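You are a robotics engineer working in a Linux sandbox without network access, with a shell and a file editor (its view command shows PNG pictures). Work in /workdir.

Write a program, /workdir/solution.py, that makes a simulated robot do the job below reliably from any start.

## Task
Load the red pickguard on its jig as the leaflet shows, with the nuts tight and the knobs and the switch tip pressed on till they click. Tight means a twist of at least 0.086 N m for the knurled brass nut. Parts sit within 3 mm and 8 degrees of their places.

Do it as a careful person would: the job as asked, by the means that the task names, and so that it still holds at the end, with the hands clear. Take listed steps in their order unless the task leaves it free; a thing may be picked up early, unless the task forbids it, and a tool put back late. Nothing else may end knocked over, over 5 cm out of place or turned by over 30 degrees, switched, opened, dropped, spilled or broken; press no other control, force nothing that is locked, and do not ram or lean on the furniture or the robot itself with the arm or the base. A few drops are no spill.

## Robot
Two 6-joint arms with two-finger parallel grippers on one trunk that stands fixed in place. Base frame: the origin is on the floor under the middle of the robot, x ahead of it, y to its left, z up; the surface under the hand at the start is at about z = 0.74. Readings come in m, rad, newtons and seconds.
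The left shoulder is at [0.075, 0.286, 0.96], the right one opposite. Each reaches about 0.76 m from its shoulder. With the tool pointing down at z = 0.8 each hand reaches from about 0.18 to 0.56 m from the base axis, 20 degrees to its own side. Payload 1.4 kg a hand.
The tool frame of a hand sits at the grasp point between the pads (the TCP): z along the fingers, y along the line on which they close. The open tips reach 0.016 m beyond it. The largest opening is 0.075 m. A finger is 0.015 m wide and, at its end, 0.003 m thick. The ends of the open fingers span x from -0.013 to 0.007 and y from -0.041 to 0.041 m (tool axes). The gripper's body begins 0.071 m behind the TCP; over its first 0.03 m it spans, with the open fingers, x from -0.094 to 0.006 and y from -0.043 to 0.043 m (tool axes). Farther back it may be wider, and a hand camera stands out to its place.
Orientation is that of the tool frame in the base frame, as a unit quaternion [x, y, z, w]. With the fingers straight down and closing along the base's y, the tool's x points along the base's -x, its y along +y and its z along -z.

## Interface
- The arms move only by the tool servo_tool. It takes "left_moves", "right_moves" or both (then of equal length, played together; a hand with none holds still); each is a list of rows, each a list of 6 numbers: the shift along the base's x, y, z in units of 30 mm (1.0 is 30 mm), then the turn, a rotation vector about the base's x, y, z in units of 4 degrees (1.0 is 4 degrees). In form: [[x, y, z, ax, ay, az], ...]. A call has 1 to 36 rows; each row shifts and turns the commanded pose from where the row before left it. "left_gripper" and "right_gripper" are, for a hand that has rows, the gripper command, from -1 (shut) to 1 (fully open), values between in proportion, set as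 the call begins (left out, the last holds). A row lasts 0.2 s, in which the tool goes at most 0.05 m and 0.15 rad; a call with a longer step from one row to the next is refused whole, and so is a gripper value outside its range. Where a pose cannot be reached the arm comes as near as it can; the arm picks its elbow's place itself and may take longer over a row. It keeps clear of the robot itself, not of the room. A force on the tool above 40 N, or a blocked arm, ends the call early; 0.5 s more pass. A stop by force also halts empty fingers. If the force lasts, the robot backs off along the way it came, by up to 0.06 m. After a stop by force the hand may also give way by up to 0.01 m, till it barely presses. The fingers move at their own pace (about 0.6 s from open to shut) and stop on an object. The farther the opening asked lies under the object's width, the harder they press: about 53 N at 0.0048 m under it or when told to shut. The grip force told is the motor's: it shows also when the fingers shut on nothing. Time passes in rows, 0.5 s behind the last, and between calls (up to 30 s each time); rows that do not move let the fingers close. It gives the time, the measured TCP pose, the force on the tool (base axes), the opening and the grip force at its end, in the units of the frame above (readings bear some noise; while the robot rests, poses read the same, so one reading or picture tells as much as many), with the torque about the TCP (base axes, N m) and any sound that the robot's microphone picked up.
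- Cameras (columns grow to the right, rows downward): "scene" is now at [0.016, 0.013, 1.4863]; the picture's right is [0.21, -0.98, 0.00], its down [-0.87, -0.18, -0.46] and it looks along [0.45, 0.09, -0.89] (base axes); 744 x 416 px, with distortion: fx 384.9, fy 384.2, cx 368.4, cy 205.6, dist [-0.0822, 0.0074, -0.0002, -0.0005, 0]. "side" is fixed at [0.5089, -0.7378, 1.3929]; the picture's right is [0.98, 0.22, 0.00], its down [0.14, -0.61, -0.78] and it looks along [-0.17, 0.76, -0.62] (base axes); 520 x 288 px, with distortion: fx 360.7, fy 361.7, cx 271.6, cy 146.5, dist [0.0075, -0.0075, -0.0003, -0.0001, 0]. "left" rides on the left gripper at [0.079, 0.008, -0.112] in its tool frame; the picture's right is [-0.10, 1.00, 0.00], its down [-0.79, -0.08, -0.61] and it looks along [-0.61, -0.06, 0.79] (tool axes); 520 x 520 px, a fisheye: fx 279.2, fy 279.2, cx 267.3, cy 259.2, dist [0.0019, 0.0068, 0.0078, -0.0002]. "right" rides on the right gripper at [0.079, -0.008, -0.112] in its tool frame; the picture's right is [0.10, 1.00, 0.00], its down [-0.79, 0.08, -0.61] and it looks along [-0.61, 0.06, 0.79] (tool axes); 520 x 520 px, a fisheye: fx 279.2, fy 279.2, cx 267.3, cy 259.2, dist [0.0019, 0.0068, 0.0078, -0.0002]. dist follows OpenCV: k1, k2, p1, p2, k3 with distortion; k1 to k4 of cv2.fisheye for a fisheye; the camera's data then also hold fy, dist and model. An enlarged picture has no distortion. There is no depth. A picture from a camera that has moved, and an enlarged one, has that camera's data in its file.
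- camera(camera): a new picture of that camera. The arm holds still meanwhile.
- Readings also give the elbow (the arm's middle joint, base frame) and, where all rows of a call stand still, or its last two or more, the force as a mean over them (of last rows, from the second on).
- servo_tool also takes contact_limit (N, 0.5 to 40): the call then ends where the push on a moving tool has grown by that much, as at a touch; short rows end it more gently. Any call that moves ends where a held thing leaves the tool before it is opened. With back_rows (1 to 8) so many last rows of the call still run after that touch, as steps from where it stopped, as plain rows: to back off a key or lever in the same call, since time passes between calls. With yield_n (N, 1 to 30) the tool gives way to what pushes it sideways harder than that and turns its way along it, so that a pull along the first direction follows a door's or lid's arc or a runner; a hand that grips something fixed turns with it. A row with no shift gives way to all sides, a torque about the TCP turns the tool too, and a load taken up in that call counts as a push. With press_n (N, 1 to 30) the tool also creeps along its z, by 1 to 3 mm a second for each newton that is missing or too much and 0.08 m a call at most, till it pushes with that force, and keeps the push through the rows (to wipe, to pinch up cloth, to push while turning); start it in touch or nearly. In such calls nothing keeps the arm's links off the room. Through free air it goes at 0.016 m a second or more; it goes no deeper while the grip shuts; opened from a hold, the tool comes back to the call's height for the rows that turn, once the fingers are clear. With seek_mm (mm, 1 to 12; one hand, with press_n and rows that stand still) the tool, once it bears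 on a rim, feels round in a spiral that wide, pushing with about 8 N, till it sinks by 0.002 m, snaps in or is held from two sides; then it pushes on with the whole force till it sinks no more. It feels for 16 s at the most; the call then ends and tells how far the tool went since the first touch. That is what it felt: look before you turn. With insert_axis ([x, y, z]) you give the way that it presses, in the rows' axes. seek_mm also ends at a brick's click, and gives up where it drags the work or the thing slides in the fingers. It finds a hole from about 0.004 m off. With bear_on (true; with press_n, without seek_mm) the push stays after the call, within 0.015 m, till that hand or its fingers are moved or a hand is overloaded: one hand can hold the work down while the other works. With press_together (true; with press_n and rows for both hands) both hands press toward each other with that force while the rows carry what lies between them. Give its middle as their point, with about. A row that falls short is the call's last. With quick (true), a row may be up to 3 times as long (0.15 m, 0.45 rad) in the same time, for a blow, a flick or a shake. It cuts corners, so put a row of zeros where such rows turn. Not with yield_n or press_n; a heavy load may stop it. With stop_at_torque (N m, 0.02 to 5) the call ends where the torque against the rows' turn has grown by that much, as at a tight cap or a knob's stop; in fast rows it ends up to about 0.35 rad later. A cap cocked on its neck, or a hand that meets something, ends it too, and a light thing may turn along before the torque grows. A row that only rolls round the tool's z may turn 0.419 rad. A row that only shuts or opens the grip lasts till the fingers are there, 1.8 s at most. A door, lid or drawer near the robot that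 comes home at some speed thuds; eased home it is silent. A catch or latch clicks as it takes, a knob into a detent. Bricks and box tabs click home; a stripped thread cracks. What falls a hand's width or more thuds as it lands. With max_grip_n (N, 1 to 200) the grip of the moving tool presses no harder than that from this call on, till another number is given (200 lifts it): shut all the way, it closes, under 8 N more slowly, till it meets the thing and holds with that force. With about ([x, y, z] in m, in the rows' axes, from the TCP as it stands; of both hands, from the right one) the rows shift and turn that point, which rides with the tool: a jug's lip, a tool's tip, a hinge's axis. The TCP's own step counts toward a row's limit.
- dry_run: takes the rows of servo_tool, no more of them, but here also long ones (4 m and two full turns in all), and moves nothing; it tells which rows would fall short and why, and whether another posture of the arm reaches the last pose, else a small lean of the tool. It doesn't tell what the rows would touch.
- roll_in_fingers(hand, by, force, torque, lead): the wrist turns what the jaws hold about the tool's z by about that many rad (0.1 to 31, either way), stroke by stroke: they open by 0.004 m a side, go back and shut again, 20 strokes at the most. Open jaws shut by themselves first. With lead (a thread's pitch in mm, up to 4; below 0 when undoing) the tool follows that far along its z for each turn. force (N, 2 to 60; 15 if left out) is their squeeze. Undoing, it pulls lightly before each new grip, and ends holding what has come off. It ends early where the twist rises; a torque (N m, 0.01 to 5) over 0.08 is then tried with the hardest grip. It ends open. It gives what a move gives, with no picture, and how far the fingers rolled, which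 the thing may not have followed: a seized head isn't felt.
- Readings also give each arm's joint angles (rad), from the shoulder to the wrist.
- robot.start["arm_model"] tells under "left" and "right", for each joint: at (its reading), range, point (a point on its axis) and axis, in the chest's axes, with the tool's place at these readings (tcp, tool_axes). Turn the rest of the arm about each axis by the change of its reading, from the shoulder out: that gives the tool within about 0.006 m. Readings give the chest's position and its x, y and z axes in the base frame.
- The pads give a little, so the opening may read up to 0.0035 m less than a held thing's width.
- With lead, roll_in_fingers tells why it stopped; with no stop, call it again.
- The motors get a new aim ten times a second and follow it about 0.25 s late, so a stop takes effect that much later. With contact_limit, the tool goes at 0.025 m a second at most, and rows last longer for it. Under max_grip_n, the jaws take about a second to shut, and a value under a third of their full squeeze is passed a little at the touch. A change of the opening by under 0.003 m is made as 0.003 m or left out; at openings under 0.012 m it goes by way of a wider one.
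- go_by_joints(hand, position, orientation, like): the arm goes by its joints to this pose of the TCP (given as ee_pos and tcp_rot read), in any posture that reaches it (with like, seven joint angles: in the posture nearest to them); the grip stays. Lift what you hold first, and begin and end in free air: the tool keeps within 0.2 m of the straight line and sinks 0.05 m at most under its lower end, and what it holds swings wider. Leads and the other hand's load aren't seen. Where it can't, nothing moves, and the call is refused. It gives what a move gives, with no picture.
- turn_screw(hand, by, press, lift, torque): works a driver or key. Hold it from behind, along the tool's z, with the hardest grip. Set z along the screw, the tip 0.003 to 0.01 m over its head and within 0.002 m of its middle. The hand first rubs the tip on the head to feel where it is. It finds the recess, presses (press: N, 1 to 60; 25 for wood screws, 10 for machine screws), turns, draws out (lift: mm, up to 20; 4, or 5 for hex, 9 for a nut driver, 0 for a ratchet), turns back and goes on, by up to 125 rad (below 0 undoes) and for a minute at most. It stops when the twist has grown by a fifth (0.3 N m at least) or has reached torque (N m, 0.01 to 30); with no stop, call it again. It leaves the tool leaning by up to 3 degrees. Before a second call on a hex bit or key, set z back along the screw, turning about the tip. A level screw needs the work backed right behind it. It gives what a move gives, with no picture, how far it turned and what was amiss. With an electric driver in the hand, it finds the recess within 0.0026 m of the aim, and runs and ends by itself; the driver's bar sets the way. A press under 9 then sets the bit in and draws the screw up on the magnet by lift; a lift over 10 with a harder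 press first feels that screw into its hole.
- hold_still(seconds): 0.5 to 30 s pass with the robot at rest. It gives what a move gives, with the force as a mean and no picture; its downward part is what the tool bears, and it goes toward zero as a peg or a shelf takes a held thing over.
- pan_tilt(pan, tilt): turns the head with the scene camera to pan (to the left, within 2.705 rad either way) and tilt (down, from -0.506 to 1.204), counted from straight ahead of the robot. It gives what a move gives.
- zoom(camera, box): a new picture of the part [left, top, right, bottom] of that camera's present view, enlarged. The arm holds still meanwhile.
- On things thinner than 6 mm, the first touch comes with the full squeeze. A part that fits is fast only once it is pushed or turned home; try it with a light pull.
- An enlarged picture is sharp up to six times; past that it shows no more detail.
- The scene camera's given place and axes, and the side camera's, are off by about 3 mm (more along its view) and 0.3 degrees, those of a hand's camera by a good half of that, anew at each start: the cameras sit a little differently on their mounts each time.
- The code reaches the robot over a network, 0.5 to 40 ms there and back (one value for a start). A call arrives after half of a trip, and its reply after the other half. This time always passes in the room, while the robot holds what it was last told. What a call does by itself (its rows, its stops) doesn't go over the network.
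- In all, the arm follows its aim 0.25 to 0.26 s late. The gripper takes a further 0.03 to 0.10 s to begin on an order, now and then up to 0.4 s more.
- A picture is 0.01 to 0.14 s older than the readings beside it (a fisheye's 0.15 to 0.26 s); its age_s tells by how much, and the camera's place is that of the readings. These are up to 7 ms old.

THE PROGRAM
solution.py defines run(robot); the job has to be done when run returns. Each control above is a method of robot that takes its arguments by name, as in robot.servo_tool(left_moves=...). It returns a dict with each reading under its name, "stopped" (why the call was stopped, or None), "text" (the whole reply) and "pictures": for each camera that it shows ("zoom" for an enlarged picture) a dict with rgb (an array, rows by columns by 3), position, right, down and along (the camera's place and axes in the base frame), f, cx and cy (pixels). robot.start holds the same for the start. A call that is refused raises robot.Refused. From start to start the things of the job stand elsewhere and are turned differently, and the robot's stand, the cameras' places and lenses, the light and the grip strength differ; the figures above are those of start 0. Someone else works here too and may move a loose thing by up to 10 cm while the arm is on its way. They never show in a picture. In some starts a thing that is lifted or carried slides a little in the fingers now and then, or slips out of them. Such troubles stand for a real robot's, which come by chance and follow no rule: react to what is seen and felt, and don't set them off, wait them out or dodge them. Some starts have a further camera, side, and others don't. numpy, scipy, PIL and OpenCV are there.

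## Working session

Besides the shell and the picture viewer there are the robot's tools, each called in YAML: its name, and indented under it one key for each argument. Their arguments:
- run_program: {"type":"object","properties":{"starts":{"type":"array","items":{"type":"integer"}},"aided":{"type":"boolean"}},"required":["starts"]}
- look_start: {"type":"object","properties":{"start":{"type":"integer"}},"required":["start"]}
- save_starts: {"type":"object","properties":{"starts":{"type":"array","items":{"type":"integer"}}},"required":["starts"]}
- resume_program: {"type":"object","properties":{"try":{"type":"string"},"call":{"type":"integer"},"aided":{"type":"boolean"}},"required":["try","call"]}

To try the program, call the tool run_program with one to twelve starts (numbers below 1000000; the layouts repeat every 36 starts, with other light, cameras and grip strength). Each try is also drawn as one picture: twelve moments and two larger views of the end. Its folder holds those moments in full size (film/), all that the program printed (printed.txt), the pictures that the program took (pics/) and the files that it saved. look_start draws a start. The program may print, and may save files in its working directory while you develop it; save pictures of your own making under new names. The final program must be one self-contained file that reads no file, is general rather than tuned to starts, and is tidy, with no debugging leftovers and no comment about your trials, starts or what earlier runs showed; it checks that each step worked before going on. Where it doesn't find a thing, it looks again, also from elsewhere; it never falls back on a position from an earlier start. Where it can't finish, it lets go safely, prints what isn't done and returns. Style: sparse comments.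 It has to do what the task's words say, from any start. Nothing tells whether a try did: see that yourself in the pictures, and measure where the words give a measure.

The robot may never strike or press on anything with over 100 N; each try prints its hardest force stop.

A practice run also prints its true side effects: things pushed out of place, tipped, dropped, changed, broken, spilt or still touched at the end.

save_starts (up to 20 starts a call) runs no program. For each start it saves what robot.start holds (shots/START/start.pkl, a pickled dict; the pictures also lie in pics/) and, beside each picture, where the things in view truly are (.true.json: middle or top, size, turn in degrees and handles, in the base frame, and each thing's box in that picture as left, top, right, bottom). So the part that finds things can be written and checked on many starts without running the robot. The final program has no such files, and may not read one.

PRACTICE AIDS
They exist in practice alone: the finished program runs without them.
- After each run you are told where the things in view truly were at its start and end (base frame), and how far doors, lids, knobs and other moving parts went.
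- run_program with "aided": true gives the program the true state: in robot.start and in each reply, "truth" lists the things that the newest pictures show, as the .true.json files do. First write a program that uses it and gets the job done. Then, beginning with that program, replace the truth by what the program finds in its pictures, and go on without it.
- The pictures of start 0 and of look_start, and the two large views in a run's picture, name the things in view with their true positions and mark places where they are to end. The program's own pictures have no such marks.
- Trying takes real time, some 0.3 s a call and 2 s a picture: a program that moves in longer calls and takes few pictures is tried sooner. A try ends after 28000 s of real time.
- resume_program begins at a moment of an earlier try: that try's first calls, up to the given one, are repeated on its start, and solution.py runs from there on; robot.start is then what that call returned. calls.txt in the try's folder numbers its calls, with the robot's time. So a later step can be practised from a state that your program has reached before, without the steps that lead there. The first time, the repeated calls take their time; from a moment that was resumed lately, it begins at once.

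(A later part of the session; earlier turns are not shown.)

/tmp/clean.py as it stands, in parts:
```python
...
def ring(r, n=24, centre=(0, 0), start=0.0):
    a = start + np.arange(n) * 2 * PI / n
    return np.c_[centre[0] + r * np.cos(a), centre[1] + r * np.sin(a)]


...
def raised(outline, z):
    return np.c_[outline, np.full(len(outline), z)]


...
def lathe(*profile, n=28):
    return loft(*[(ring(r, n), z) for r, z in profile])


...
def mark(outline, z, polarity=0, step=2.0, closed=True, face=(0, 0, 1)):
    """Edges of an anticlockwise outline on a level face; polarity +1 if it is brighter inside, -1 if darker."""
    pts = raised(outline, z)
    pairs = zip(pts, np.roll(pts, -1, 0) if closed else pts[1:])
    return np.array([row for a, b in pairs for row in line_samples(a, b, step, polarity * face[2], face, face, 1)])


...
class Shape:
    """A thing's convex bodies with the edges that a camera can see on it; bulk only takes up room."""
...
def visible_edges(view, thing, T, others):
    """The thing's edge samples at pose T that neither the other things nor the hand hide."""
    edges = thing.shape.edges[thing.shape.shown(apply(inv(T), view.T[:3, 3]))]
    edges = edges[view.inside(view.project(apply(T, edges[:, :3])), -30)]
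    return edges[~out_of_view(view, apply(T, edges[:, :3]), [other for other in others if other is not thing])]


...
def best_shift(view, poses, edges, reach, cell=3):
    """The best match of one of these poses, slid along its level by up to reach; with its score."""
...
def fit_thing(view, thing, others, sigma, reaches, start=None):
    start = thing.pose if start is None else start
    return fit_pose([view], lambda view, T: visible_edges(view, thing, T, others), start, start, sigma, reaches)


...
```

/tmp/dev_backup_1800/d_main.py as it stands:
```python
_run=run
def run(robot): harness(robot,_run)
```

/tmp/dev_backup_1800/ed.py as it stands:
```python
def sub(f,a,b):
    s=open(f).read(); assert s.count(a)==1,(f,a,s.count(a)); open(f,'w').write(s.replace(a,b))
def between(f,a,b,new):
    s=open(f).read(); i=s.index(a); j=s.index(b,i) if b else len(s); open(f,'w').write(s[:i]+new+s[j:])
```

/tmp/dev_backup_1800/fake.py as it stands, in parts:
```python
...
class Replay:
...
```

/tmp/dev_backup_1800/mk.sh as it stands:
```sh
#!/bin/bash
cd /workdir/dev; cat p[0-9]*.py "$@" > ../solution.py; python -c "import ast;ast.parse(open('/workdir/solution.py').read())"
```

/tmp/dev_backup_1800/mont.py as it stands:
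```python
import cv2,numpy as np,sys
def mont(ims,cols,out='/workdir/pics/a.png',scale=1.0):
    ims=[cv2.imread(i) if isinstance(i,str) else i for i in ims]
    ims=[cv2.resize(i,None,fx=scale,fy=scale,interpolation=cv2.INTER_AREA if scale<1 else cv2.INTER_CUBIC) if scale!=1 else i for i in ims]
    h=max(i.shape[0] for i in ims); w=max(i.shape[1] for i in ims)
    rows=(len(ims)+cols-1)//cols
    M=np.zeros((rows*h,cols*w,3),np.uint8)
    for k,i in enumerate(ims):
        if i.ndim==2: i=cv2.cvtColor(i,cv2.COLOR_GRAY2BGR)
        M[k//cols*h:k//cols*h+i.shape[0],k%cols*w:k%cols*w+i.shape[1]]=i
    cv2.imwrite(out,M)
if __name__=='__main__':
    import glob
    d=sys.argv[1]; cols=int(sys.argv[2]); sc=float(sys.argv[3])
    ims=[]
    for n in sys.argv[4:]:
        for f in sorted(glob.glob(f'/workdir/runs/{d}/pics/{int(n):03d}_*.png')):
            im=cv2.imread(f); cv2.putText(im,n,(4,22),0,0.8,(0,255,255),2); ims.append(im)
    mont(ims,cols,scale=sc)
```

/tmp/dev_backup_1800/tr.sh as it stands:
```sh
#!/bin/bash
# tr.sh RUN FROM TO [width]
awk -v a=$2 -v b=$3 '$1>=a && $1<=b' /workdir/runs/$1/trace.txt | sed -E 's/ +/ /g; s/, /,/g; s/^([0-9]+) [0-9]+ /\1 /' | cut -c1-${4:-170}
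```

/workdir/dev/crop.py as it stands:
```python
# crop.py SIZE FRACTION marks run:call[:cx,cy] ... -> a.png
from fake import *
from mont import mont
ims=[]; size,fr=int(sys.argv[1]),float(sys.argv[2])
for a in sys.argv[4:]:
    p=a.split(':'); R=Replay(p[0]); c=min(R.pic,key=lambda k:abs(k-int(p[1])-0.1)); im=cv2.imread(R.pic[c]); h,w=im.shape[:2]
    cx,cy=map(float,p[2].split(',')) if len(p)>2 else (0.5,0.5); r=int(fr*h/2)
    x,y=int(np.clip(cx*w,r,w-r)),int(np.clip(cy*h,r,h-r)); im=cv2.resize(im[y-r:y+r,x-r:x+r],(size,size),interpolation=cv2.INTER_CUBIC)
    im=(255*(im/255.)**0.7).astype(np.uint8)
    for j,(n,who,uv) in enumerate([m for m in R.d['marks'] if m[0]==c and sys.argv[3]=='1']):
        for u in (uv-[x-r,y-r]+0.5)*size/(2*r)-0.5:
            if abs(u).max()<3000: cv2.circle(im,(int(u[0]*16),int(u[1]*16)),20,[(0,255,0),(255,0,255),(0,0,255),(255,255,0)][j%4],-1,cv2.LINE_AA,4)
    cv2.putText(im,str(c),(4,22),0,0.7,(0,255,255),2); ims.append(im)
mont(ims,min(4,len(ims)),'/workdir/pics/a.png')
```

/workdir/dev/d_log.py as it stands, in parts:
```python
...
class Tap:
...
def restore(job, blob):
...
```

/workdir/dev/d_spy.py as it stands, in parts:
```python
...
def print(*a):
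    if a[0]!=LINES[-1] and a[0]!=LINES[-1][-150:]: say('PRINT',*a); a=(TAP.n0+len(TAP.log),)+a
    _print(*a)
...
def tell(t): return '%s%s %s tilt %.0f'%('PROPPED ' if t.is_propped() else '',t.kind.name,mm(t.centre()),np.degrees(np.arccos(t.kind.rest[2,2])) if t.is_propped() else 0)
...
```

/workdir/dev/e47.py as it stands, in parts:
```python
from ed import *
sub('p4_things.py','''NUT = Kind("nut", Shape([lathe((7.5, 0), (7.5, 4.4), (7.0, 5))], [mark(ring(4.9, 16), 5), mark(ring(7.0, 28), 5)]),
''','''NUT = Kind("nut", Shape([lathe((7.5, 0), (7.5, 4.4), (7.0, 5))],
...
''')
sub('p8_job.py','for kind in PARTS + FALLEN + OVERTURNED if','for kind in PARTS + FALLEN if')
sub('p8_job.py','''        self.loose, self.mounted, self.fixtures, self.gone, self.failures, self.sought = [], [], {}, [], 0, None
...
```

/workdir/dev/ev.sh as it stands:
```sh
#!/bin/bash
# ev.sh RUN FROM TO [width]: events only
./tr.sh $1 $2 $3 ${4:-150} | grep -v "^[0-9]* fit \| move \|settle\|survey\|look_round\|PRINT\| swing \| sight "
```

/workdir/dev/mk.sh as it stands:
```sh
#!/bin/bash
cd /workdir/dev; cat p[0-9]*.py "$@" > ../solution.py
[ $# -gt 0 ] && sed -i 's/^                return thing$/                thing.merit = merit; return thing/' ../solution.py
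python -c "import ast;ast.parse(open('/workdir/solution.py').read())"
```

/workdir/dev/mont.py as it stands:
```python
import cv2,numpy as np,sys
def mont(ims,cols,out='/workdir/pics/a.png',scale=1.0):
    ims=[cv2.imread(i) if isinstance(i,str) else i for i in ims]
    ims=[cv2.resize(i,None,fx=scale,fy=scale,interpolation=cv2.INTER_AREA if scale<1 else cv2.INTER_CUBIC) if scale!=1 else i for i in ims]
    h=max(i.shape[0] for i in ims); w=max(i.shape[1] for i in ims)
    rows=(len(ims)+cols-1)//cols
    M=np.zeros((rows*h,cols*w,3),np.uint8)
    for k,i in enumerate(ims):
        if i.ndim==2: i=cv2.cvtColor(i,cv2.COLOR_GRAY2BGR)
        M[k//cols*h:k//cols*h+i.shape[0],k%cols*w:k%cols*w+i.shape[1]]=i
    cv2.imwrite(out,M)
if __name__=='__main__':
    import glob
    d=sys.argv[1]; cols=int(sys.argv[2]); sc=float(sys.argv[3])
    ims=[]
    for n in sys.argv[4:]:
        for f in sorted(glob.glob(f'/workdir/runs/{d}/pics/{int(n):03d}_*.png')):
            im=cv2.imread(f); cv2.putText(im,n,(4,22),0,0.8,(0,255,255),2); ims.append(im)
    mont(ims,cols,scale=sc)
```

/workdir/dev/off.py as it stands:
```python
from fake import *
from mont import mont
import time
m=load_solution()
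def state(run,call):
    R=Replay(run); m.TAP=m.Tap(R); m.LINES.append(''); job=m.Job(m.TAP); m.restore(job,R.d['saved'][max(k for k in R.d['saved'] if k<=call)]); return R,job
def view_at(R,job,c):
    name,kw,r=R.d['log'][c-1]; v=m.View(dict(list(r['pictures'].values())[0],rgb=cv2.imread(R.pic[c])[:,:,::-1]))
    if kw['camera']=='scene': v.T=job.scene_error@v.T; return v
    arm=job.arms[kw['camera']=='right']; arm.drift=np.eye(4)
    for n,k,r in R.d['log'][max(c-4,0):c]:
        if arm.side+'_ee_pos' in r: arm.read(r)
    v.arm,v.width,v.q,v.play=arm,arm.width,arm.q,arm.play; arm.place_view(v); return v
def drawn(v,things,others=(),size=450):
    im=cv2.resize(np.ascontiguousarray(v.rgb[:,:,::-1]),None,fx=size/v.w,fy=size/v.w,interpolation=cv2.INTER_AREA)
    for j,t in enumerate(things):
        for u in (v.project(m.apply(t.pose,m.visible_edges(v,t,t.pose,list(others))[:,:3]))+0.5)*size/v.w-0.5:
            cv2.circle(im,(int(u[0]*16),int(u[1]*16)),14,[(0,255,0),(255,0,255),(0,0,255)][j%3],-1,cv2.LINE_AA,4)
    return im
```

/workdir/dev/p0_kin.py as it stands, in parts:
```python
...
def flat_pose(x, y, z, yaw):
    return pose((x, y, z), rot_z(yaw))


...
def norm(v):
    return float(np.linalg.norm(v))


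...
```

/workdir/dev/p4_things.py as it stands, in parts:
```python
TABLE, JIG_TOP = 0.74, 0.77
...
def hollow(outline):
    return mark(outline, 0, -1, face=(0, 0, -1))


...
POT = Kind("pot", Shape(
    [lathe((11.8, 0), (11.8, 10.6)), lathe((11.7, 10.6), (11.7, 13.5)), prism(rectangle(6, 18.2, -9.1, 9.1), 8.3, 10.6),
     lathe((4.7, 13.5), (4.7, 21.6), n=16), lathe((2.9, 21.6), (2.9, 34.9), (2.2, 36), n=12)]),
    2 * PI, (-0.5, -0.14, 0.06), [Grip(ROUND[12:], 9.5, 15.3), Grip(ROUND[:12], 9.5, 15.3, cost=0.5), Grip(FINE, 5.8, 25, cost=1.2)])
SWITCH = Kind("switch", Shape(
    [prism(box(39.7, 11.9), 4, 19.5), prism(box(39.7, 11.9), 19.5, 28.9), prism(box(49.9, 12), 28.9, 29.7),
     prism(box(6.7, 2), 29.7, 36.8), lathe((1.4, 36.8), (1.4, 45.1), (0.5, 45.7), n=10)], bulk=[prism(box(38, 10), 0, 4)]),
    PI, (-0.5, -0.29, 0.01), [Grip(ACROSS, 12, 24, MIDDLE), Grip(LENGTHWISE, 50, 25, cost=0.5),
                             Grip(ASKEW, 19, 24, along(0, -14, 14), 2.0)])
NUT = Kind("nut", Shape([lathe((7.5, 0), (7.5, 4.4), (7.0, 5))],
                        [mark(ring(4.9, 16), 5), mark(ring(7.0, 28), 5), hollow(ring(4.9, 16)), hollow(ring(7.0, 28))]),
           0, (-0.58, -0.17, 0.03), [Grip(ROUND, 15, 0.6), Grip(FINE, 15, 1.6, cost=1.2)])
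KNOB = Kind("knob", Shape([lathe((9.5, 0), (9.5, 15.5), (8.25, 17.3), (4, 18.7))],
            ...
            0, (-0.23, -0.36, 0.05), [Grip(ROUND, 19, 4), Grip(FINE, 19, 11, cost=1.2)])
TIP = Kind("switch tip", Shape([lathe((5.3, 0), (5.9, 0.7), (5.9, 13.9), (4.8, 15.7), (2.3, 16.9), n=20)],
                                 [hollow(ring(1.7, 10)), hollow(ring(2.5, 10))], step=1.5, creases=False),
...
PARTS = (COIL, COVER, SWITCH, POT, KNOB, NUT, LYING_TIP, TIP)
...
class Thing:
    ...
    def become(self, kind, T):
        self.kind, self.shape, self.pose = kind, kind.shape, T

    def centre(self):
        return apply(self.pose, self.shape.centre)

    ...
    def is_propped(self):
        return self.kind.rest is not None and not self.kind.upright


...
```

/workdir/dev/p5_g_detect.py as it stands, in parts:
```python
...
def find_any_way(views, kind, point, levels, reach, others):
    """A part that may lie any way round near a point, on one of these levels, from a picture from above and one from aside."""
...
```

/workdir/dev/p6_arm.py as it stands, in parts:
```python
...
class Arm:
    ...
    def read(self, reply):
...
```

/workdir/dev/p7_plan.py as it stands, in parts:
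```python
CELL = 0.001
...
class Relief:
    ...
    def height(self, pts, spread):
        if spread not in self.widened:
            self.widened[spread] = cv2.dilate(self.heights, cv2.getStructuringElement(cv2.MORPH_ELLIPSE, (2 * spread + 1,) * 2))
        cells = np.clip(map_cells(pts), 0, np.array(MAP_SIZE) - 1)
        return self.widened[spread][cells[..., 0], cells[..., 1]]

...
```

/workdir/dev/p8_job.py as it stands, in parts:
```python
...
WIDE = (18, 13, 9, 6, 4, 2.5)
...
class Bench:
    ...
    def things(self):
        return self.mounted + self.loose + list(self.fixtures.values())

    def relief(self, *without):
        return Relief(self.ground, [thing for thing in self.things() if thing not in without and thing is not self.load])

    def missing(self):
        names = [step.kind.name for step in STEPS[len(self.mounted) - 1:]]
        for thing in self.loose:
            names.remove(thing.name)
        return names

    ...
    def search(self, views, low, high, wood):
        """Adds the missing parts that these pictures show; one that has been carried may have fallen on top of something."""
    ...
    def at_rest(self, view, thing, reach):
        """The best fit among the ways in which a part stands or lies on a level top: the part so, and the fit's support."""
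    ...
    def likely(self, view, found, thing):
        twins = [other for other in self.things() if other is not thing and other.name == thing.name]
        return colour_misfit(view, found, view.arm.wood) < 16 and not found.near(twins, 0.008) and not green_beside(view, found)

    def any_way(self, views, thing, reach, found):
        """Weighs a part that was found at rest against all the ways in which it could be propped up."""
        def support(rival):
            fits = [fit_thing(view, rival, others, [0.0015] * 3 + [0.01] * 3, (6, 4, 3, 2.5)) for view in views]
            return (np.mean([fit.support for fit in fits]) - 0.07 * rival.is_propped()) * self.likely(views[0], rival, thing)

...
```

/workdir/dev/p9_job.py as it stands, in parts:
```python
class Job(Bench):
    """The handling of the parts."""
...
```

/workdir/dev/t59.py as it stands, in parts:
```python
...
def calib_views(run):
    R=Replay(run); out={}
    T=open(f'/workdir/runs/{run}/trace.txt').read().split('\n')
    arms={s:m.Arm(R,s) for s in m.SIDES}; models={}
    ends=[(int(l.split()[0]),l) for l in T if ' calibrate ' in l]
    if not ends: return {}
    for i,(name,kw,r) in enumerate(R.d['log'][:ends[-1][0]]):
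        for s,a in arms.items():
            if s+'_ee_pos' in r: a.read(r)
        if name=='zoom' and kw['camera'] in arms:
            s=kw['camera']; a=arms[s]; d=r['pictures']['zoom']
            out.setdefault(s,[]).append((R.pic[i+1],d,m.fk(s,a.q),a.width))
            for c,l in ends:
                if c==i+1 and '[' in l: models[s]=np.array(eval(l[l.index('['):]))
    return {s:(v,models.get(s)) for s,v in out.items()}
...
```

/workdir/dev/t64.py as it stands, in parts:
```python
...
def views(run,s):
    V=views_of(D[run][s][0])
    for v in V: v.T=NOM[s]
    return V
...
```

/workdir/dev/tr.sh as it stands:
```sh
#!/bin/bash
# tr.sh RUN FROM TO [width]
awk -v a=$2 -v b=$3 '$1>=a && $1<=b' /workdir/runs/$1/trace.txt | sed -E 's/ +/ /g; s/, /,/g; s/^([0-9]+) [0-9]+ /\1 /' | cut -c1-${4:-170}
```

View /workdir/pics/a.png

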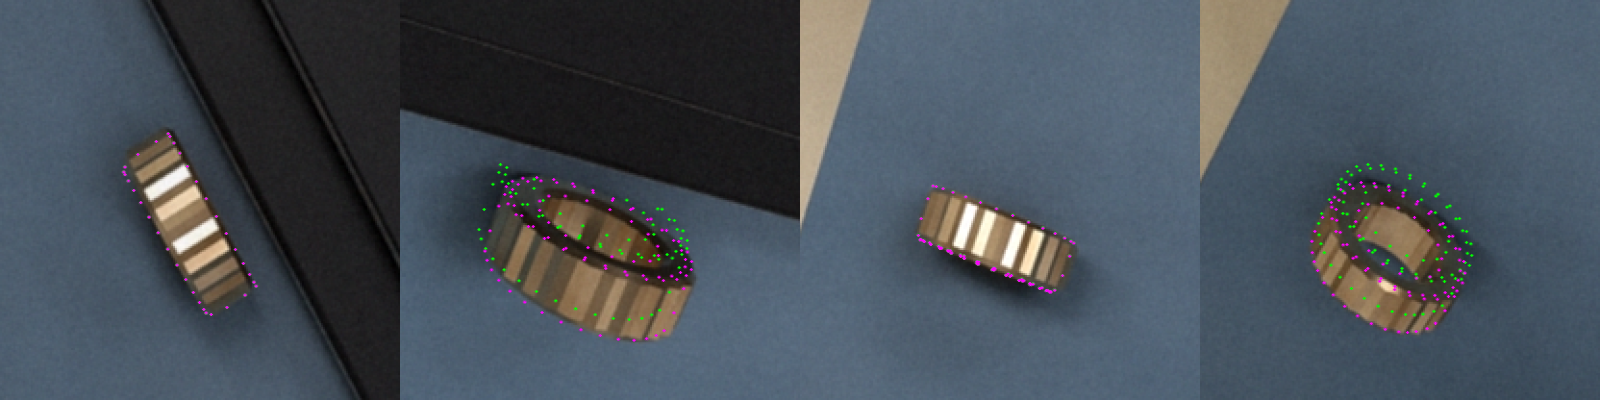

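```bash
cd /workdir/dev && cat hv.py | cut -c1-220; grep -l "hv import\|import hv" *.py
```

```text
from fake import *
from mont import mont
import os; os.system('cat /workdir/dev/p[0-9]*.py > /tmp/clean.py'); m=load_solution('/tmp/clean.py')
K={k.name:k for k in (m.JIG,m.GUARD,m.LEAFLET,m.STAND,m.BAR)+m.PARTS+m.FALLEN+(m.NUT_UPSIDE_DOWN,)}
def entries(name):
    for f in sorted(glob.glob(f'/workdir/harvest/*_{name}.pkl')):
        for e in pickle.load(open(f,'rb')):
            if e['kind'] in K: yield e
def opened(e):
    v=m.View.__new__(m.View); v.__dict__.update(e['view']); v.rgb=cv2.imread(e['file'])[:,:,::-1]; v.call=None
    return v,m.Thing(K[e['kind']],e['pose']),[m.Thing(K[k],T) for k,T in e['others']]
def rect(v,T,z,half=22,k=5):
    g=(np.mgrid[-half*k:half*k,-half*k:half*k]+0.5)/k*1e-3; pts=m.apply(T,np.c_[g[1].ravel(),-g[0].ravel(),np.full(g[0].size,z*1e-3)])
    uv=v.project(pts).reshape(2*half*k,2*half*k,2).astype(np.float32)
    return (255*(cv2.remap(np.ascontiguousarray(v.rgb[:,:,::-1]),uv[...,0],uv[...,1],cv2.INTER_LINEAR)/255.)**0.7).astype(np.uint8)
t46.py
t47.py
t52.py
t54.py
t56.py
t57.py
```

```bash
cd /workdir/dev && python - <<'E'
from ed import *
sub('p4_things.py','''Shape([lathe((7.5, 0), (7.5, 4.4), (7.0, 5))],
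                        [mark(ring(4.9, 16), 5), mark(ring(7.0, 28), 5), hollow(ring(4.9, 16)), hollow(ring(7.0, 28))]),
''','''Shape([lathe((7.5, 0), (7.5, 4.4), (7.0, 5))], [mark(ring(4.9, 16), 5), mark(ring(7.0, 28), 5), hollow(ring(4.9, 16))]),
''')
sub('p8_job.py','''            fits = [fit_thing(view, rival, others, [0.0015] * 3 + [0.01] * 3, (6, 4, 3, 2.5)) for view in views]
            return (np.mean([fit.support for fit in fits]) - 0.07''','''            supports = [max(fit_thing(view, rival, others, [0.0015] * 3 + [0.01] * 3, WIDE[i:]).support for i in (0, 3)) for view in views]
            return (np.mean(supports) - 0.07''')
E
./mk.sh d_log.py d_spy.py d_main.py; cat > t92.py <<'E'
from off import *
import numpy as np,re,sys
ims=[]
for run in sys.argv[1:]:
    L=open(f'/workdir/runs/{run}/trace.txt').read().split('\n'); R=None
    for i,l in enumerate(L):
        if ' any_way ' not in l: continue
        b=int(l.split()[0]); a=b-3
        if R is None: R=Replay(run)
        if R.d['log'][a-1][0]!='zoom': 
            a=max(c for c in range(b-8,b) if R.d['log'][c-1][0]=='zoom')
        m.TAP=m.Tap(R); m.LINES.append(''); job=m.Job(m.TAP); m.restore(job,R.d['saved'][max(k for k in R.d['saved'] if k<=b)])
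        old=re.sub(r'\s+',' ',l.split('(0)')[1]); p=np.array(eval(re.search(r'\[.*?\]',old).group()))/1000
        name=[n for n in ('switch tip','switch','coil','cover','pot','knob','nut') if n in old][0]
        kind=[k for k in m.PARTS if k.name==name][0]
        same=sorted([t for t in job.loose if t.name==name],key=lambda t:np.linalg.norm(t.centre()-p))
        if same and (np.linalg.norm(same[0].centre()-p)<0.03 or name not in job.missing()): job.loose.remove(same[0])
        t=m.Thing(kind,m.flat_pose(p[0],p[1],0.74,0)); job.loose.append(t)
        va,vb=view_at(R,job,a),view_at(R,job,b)
        f,s=job.at_rest(va,t,0.014); f,s=job.any_way([va,vb],t,0.014,f)
        print(run,b,old,'=>',m.tell(f),'%.2f'%s,flush=True)
E
(timeout 500 python t92.py 044_start18 044_start21 044_start25 > /tmp/a1.txt 2>&1 &  timeout 500 python t92.py 044_start23 042_start197 044_start19 044_start218 041_start152 > /tmp/a2.txt 2>&1; wait); cat /tmp/a1.txt /tmp/a2.txt | sed -E 's/, /,/g; s/_start/_/' | cut -c1-170
```

```text
044_18 1041  lying nut [271.8,-145.4,747.5] tilt 0 sup 0.50 => lying nut [271.7,-146.8,747.4] tilt 0 0.50
044_18 1047  PROPPED nut [272.2,-148.0,751.9] tilt 90 sup 0.55 => lying nut [272.0,-146.7,747.4] tilt 0 0.54
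044_18 1062  PROPPED nut [279.8,-149.4,751.1] tilt 87 sup 0.51 => lying nut [280.3,-148.4,747.5] tilt 0 0.49
044_18 1092  PROPPED nut [310.6,-217.4,750.6] tilt 91 sup 0.52 => lying nut [310.4,-217.3,747.5] tilt 0 0.52
044_18 1121  PROPPED nut [310.4,-217.7,749.4] tilt 90 sup 0.49 => lying nut [310.6,-218.4,747.5] tilt 0 0.54
044_18 1148  lying nut [337.8,-146.9,747.4] tilt 0 sup 0.55 => PROPPED nut [338.2,-146.8,748.3] tilt 89 0.50
044_18 1191  nut [403.3,-107.5,742.7] tilt 0 sup 0.54 => nut [403.3,-107.5,742.8] tilt 0 0.54
044_21 1300  PROPPED switch tip [364.3,220.9,748.4] tilt 90 sup 0.52 => lying switch tip [364.2,220.3,746.6] tilt 0 0.55
044_21 1327  lying switch tip [391.4,-89.0,746.6] tilt 0 sup 0.66 => lying switch tip [391.2,-88.9,746.6] tilt 0 0.67
044_25 975  PROPPED nut [282.8,-235.0,748.2] tilt 39 sup 0.58 => PROPPED nut [282.8,-235.1,748.2] tilt 39 0.59
044_25 981  PROPPED nut [282.9,-235.1,748.2] tilt 39 sup 0.59 => PROPPED nut [282.9,-235.1,748.2] tilt 39 0.59
044_25 996  PROPPED nut [283.2,-235.0,748.0] tilt 39 sup 0.55 => PROPPED nut [283.1,-234.9,747.6] tilt 35 0.51
044_25 1010  PROPPED nut [283.1,-235.1,747.9] tilt 39 sup 0.56 => nut [283.5,-234.9,742.6] tilt 0 0.49
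044_25 1024  PROPPED nut [283.1,-234.9,748.1] tilt 39 sup 0.55 => PROPPED nut [283.1,-235.0,747.5] tilt 35 0.49
044_25 1038  PROPPED nut [283.1,-235.1,747.7] tilt 39 sup 0.55 => PROPPED nut [283.1,-235.1,747.7] tilt 39 0.55
044_25 1056  PROPPED nut [285.8,-237.5,746.8] tilt 28 sup 0.50 => lying nut [278.2,-233.8,747.5] tilt 0 0.51
044_25 1086  nut [334.9,-188.8,741.8] tilt 0 sup 0.57 => nut [334.9,-188.8,741.8] tilt 0 0.57
044_23 1007  PROPPED nut [443.7,-164.7,743.7] tilt 3 sup 0.55 => nut [443.9,-164.0,742.0] tilt 0 0.55
044_23 1031  PROPPED nut [405.0,-319.5,746.4] tilt 8 sup 0.44 => PROPPED nut [405.2,-319.5,746.0] tilt 5 0.47
044_23 1063  nut [405.8,-318.1,743.0] tilt 0 sup 0.57 => PROPPED nut [405.4,-318.3,744.7] tilt 3 0.58
042_197 123  PROPPED coil [378.8,417.2,763.3] tilt 24 sup 0.63 => PROPPED coil [378.8,417.2,763.2] tilt 24 0.64
042_197 1278  PROPPED nut [520.2,-103.7,745.1] tilt 3 sup 0.51 => PROPPED nut [520.2,-103.7,745.1] tilt 3 0.52
042_197 1305  nut [430.1,6.0,742.0] tilt 0 sup 0.56 => nut [430.1,6.0,742.0] tilt 0 0.56
044_19 1564  nut [665.9,-177.7,743.1] tilt 0 sup 0.53 => nut [665.9,-177.7,743.0] tilt 0 0.55
044_218 537  lying pot [625.6,-86.3,751.5] tilt 0 sup 0.43 => lying pot [625.6,-86.3,751.5] tilt 0 0.43
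044_218 543  lying pot [625.8,-86.6,751.6] tilt 0 sup 0.44 => lying pot [625.8,-86.6,751.6] tilt 0 0.44
044_218 574  lying pot [628.7,-87.8,751.5] tilt 0 sup 0.33 => lying pot [628.7,-87.8,751.5] tilt 0 0.43
044_218 594  lying pot [628.8,-88.3,751.8] tilt 0 sup 0.33 => lying pot [628.8,-88.3,751.8] tilt 0 0.43
044_218 603  lying pot [627.6,-85.4,751.6] tilt 0 sup 0.43 => lying pot [627.5,-85.0,751.6] tilt 0 0.44
044_218 609  lying pot [627.7,-86.0,751.4] tilt 0 sup 0.44 => lying pot [627.7,-86.0,751.4] tilt 0 0.44
044_218 654  lying pot [643.8,-83.3,751.4] tilt 0 sup 0.34 => lying pot [643.8,-83.3,751.4] tilt 0 0.44
044_218 674  lying pot [643.0,-81.4,751.3] tilt 0 sup 0.44 => lying pot [643.0,-81.4,751.3] tilt 0 0.44
044_218 680  lying pot [643.2,-81.7,751.4] tilt 0 sup 0.45 => lying pot [643.1,-81.8,751.3] tilt 0 0.45
044_218 707  pot [482.9,-13.0,756.1] tilt 0 sup 0.62 => pot [483.0,-13.0,756.5] tilt 0 0.61
041_152 1195  PROPPED nut [382.5,-122.9,743.9] tilt 8 sup 0.48 => nut [381.7,-123.6,741.8] tilt 0 0.55
041_152 1221  nut [370.1,-269.7,743.5] tilt 0 sup 0.58 => nut [370.1,-269.7,742.9] tilt 0 0.58
041_152 1503  knob [408.6,-48.4,749.8] tilt 0 sup 0.65 => knob [408.6,-48.4,749.8] tilt 0 0.64
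```

```bash
cd /workdir/dev && ./ev.sh 044_start25 950 1090 130 | grep "FAILED\|PICK\|SLID\|!" | head -20; ./ev.sh 044_start23 985 1070 130 | grep "FAILED\|PICK\|SLID\|!\|grip" | head -20; python crop.py 330 0.8 0 044_start25:972 044_start25:975 044_start25:1056 044_start23:1028 044_start23:1031 044_start23:1063 044_start23:1004 044_start23:1007
```

```text
957 FAILED Failed('the nut is not to be found') 
996 slide (15) SLID
1010 slide (14) SLID
1024 slide (14) SLID
1038 slide (14) SLID
1056 slide (18) SLID
1056 PICK nut right [285.8,-237.5,741.2] w 15.1 lean -0 via [337.0,-188.8]
1086 PICK nut right [334.9,-188.8,739.3] w 15.0 lean -0 final
987 grip (1) 24.8
989 PICK nut right [420.1,-120.7,740.0] w 15.0 lean -0 final
992 FAILED Failed('the nut is not where it was') 
1007 PICK nut right [443.7,-164.7,740.8] w 15.0 lean -0 via [407.1,-321.3]
1009 grip (1) 28.0
1015 grip (1) 14.3
1016 grip (1) 13.6
1024 grip (1) 24.8
1031 PICK nut right [405.0,-319.5,742.9] w 15.0 lean -0 via [427.1,-251.3]
1033 grip (1) 27.3
1043 grip (1) 14.3
1044 grip (1) 13.6
1045 ! servo_tool stopped in row 3 (right hand): the held thing left the tool; the commanded pose is now the measured one
1045 FAILED Failed('the right arm was stopped') 
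1048 grip (1) 10.9
1063 PICK nut right [405.8,-318.1,740.5] w 15.0 lean -0 final
1065 grip (1) 28.0
```

View /workdir/pics/a.png

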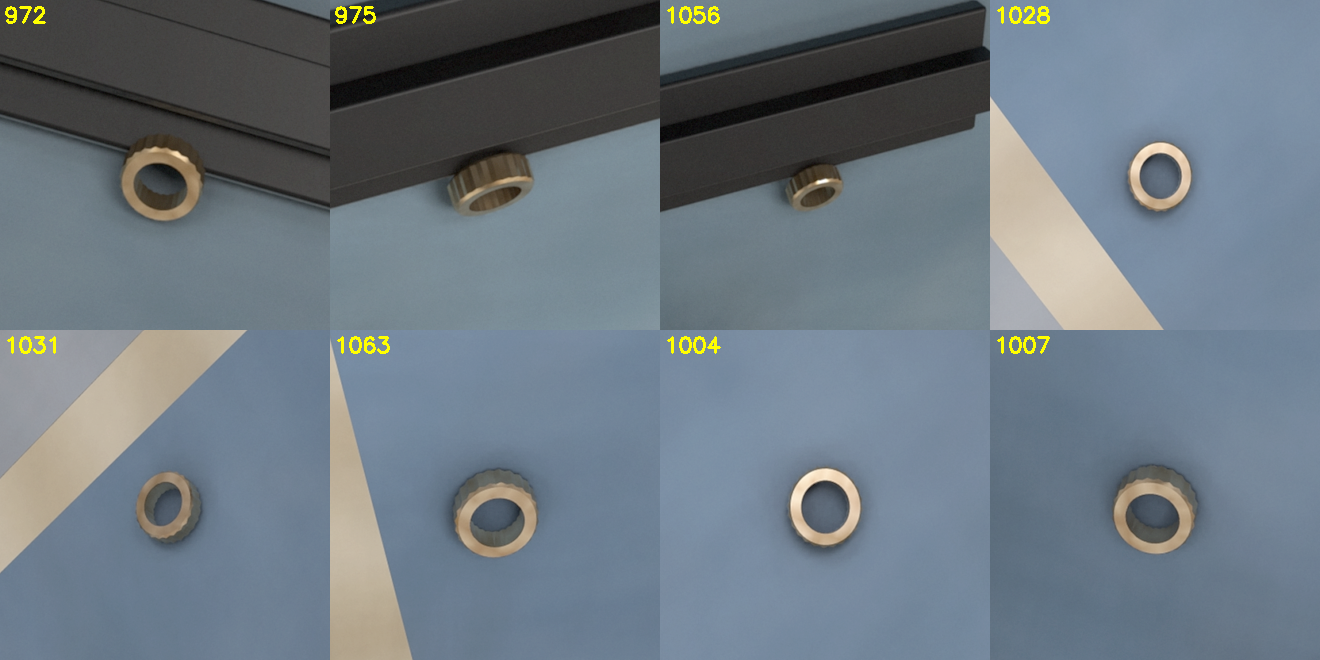

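```bash
cd /workdir/dev && python - <<'E'
from ed import *
between('p8_job.py','        others, point = [other for other in self.things() if other is not thing], thing.centre()\n        heights','    def inspect','''        others, point, relief = [other for other in self.things() if other is not thing], thing.centre(), self.relief(thing)
        levels = {TABLE if height < JIG_TOP - 0.012 else JIG_TOP + 0.003 for height in relief.height(point + raised(ring(reach, 24), 0), 0)}
        kind, rivals = next(kind for kind in PARTS if kind.name == thing.name), [found]
        for rank, rival in enumerate(find_any_way(views, kind, point, levels, reach, others)):
            # Only a pot or the switch rests askew with nothing to lean on.
            if kind is POT or kind is SWITCH or relief.height(rival.centre(), int(kind.shape.radius / CELL) + 4) > TABLE + 0.002:
                rivals.append(rival)
            if rank == 0:
                thing.become(rival.kind, rival.pose)
                rivals.append(self.at_rest(views[0], thing, 0.006)[0])
        return max(((rival, support(rival)) for rival in rivals), key=lambda pair: pair[1])

''')
E
./mk.sh d_log.py d_spy.py d_main.py; (timeout 500 python t92.py 044_start25 > /tmp/a1.txt 2>&1 &  timeout 500 python t92.py 044_start23 042_start197 > /tmp/a2.txt 2>&1; wait); cat /tmp/a1.txt /tmp/a2.txt | sed -E 's/, /,/g; s/_start/_/' | cut -c1-170; timeout 400 python -u smoke.py 3 | tail -4 | cut -c1-200
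```

```text
044_25 975  PROPPED nut [282.8,-235.0,748.2] tilt 39 sup 0.58 => PROPPED nut [282.8,-235.1,748.2] tilt 39 0.59
044_25 981  PROPPED nut [282.9,-235.1,748.2] tilt 39 sup 0.59 => PROPPED nut [282.9,-235.1,748.2] tilt 39 0.59
044_25 996  PROPPED nut [283.2,-235.0,748.0] tilt 39 sup 0.55 => PROPPED nut [283.1,-234.9,747.6] tilt 35 0.51
044_25 1010  PROPPED nut [283.1,-235.1,747.9] tilt 39 sup 0.56 => nut [283.5,-234.9,742.6] tilt 0 0.49
044_25 1024  PROPPED nut [283.1,-234.9,748.1] tilt 39 sup 0.55 => PROPPED nut [283.1,-235.0,747.5] tilt 35 0.49
044_25 1038  PROPPED nut [283.1,-235.1,747.7] tilt 39 sup 0.55 => PROPPED nut [283.1,-235.1,747.7] tilt 39 0.55
044_25 1056  PROPPED nut [285.8,-237.5,746.8] tilt 28 sup 0.50 => lying nut [278.2,-233.8,747.5] tilt 0 0.51
044_25 1086  nut [334.9,-188.8,741.8] tilt 0 sup 0.57 => nut [334.9,-188.8,741.8] tilt 0 0.57
044_23 1007  PROPPED nut [443.7,-164.7,743.7] tilt 3 sup 0.55 => nut [443.9,-164.0,742.0] tilt 0 0.55
044_23 1031  PROPPED nut [405.0,-319.5,746.4] tilt 8 sup 0.44 => nut [405.9,-319.1,742.9] tilt 0 0.43
044_23 1063  nut [405.8,-318.1,743.0] tilt 0 sup 0.57 => nut [405.6,-318.1,743.0] tilt 0 0.58
042_197 123  PROPPED coil [378.8,417.2,763.3] tilt 24 sup 0.63 => PROPPED coil [378.8,417.2,763.2] tilt 24 0.64
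042_197 1278  PROPPED nut [520.2,-103.7,745.1] tilt 3 sup 0.51 => nut [520.0,-103.7,742.2] tilt 0 0.45
042_197 1305  nut [430.1,6.0,742.0] tilt 0 sup 0.56 => nut [430.1,6.0,742.0] tilt 0 0.56

== 3
coiR22> coiL-22 coiR32 coiR42 covR-0> covL-30 covR-0> covL12 covR50 potR12 potR-0 potR32 swiL-0> swiR12 picL22 nutL12 nutR-0 nutR-0 knoR-0 knoR-0 knoR-0 (i)lyiR32 (i)swiR-12 
sim 1564 cpu 44 calls 810
```

```bash
cd /workdir/dev && python - <<'E'
from ed import *
between('p8_job.py','        def support(rival):\n            supports','        others, point, relief','''        def support(rival):
            supports = []
            for view in views:
                moved = best_shift(view, [rival.pose], lambda view, T: visible_edges(view, rival, T, others), 0.003, 2)[1]
                supports.append(max(fit_thing(view, rival, others, [0.0015] * 3 + [0.01] * 3, (6, 4, 3, 2.5), T).support for T in (None, moved)))
            return (np.mean(supports) - 0.07 * rival.is_propped()) * self.likely(views[0], rival, thing)

''')
E
./mk.sh d_log.py d_spy.py d_main.py; (timeout 550 python t92.py 044_start25 044_start18 044_start21 > /tmp/a1.txt 2>&1 &  timeout 550 python t92.py 044_start23 042_start197 044_start20 041_start151 041_start149 > /tmp/a2.txt 2>&1; wait); cat /tmp/a1.txt /tmp/a2.txt | sed -E 's/, /,/g; s/_start/_/; s/\[[^]]*\]//; s/tilt /t/g' | cut -c1-170
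```

```text
044_25 975  PROPPED nut  t39 sup 0.58 => PROPPED nut [282.8,-235.1,748.2] t39 0.60
044_25 981  PROPPED nut  t39 sup 0.59 => lying nut [276.8,-240.1,747.5] t0 0.60
044_25 996  PROPPED nut  t39 sup 0.55 => PROPPED nut [283.1,-234.9,747.6] t35 0.51
044_25 1010  PROPPED nut  t39 sup 0.56 => nut [283.5,-234.9,742.6] t0 0.49
044_25 1024  PROPPED nut  t39 sup 0.55 => PROPPED nut [283.1,-235.0,746.6] t37 0.52
044_25 1038  PROPPED nut  t39 sup 0.55 => PROPPED nut [283.1,-235.1,747.7] t39 0.55
044_25 1056  PROPPED nut  t28 sup 0.50 => lying nut [278.2,-233.8,747.5] t0 0.51
044_25 1086  nut  t0 sup 0.57 => nut [334.9,-188.8,741.8] t0 0.57
044_18 1041  lying nut  t0 sup 0.50 => lying nut [271.7,-146.8,747.4] t0 0.51
044_18 1047  PROPPED nut  t90 sup 0.55 => lying nut [272.0,-146.7,747.4] t0 0.54
044_18 1062  PROPPED nut  t87 sup 0.51 => lying nut [280.3,-148.4,747.5] t0 0.48
044_18 1092  PROPPED nut  t91 sup 0.52 => lying nut [310.4,-217.3,747.5] t0 0.52
044_18 1121  PROPPED nut  t90 sup 0.49 => lying nut [310.6,-218.4,747.5] t0 0.53
044_18 1148  lying nut  t0 sup 0.55 => lying nut [337.8,-146.9,747.4] t0 0.49
044_18 1191  nut  t0 sup 0.54 => nut [403.3,-107.5,742.8] t0 0.54
044_21 1300  PROPPED switch tip  t90 sup 0.52 => lying switch tip [364.1,220.3,746.5] t0 0.54
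044_21 1327  lying switch tip  t0 sup 0.66 => lying switch tip [391.2,-88.9,746.6] t0 0.67
044_23 1007  PROPPED nut  t3 sup 0.55 => nut [443.9,-164.0,742.0] t0 0.55
044_23 1031  PROPPED nut  t8 sup 0.44 => nut [405.9,-319.1,742.9] t0 0.52
044_23 1063  nut  t0 sup 0.57 => nut [405.6,-318.1,743.0] t0 0.57
042_197 123  PROPPED coil  t24 sup 0.63 => PROPPED coil [378.8,417.2,763.2] t24 0.63
042_197 1278  PROPPED nut  t3 sup 0.51 => nut [520.0,-103.7,742.2] t0 0.52
042_197 1305  nut  t0 sup 0.56 => nut [430.1,6.0,742.0] t0 0.56
044_20 522  lying cover  t0 sup 0.39 => lying cover [488.9,-237.3,750.2] t0 0.43
044_20 528  lying cover  t0 sup 0.35 => PROPPED cover [499.9,-240.4,757.6] t92 0.39
044_20 545  lying cover  t0 sup 0.41 => lying cover [495.8,-240.3,749.4] t0 0.40
044_20 551  cover  t0 sup 0.28 => PROPPED cover [499.2,-240.3,757.5] t93 0.40
044_20 568  PROPPED cover  t93 sup 0.41 => lying cover [505.1,-240.6,749.5] t0 0.38
044_20 574  PROPPED cover  t93 sup 0.35 => PROPPED cover [499.6,-240.1,750.0] t93 0.34
044_20 591  PROPPED cover  t84 sup 0.44 => lying cover [505.5,-240.5,749.5] t0 0.38
044_20 597  PROPPED cover  t93 sup 0.31 => PROPPED cover [499.9,-240.0,748.6] t93 0.32
044_20 614  lying cover  t0 sup 0.38 => PROPPED cover [484.3,-240.4,750.1] t96 0.42
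044_20 620  PROPPED cover  t93 sup 0.33 => PROPPED cover [499.9,-240.2,751.4] t93 0.35
041_151 348  PROPPED pot  t12 sup 0.49 => PROPPED pot [337.0,-66.5,782.0] t12 0.50
041_151 1202  knob  t0 sup 0.57 => knob [362.4,-382.5,749.6] t0 0.58
041_149 1449  knob  t0 sup 0.56 => knob [366.1,12.6,749.4] t0 0.56
```

```bash
cd /workdir/dev && tar czf bak/r045.tgz p*.py d_log.py d_spy.py d_main.py && ./ev.sh 044_start19 222 262 120 | head
```

```text
224 grip (1) 0.0
229 bear True 0.0 [612.0,-33.3,748.7] [0.8,-0.1,0.1]
230 bear True 0.0 [598.7,-37.6,748.7] [1.4,-0.6,-0.6]
231 bear True 0.0 [586.3,-40.5,749.8] [2.3,0.2,-0.7]
232 bear True 0.0 [570.3,-44.9,747.9] [2.4,0.7,-0.1]
233 bear True 0.0 [555.0,-48.3,746.9] [1.2,0.5,-1.1]
234 bear True 0.0 [541.6,-52.6,746.9] [0.4,0.9,0.6]
235 bear True 0.0 [527.1,-56.0,747.5] [1.9,0.7,-0.8]
239 at_rest (0) coil [520.8,-33.6,749.2] tilt 0 sup 0.40
239 inspect (3) coil [520.8,-33.6,740.2] -1
```

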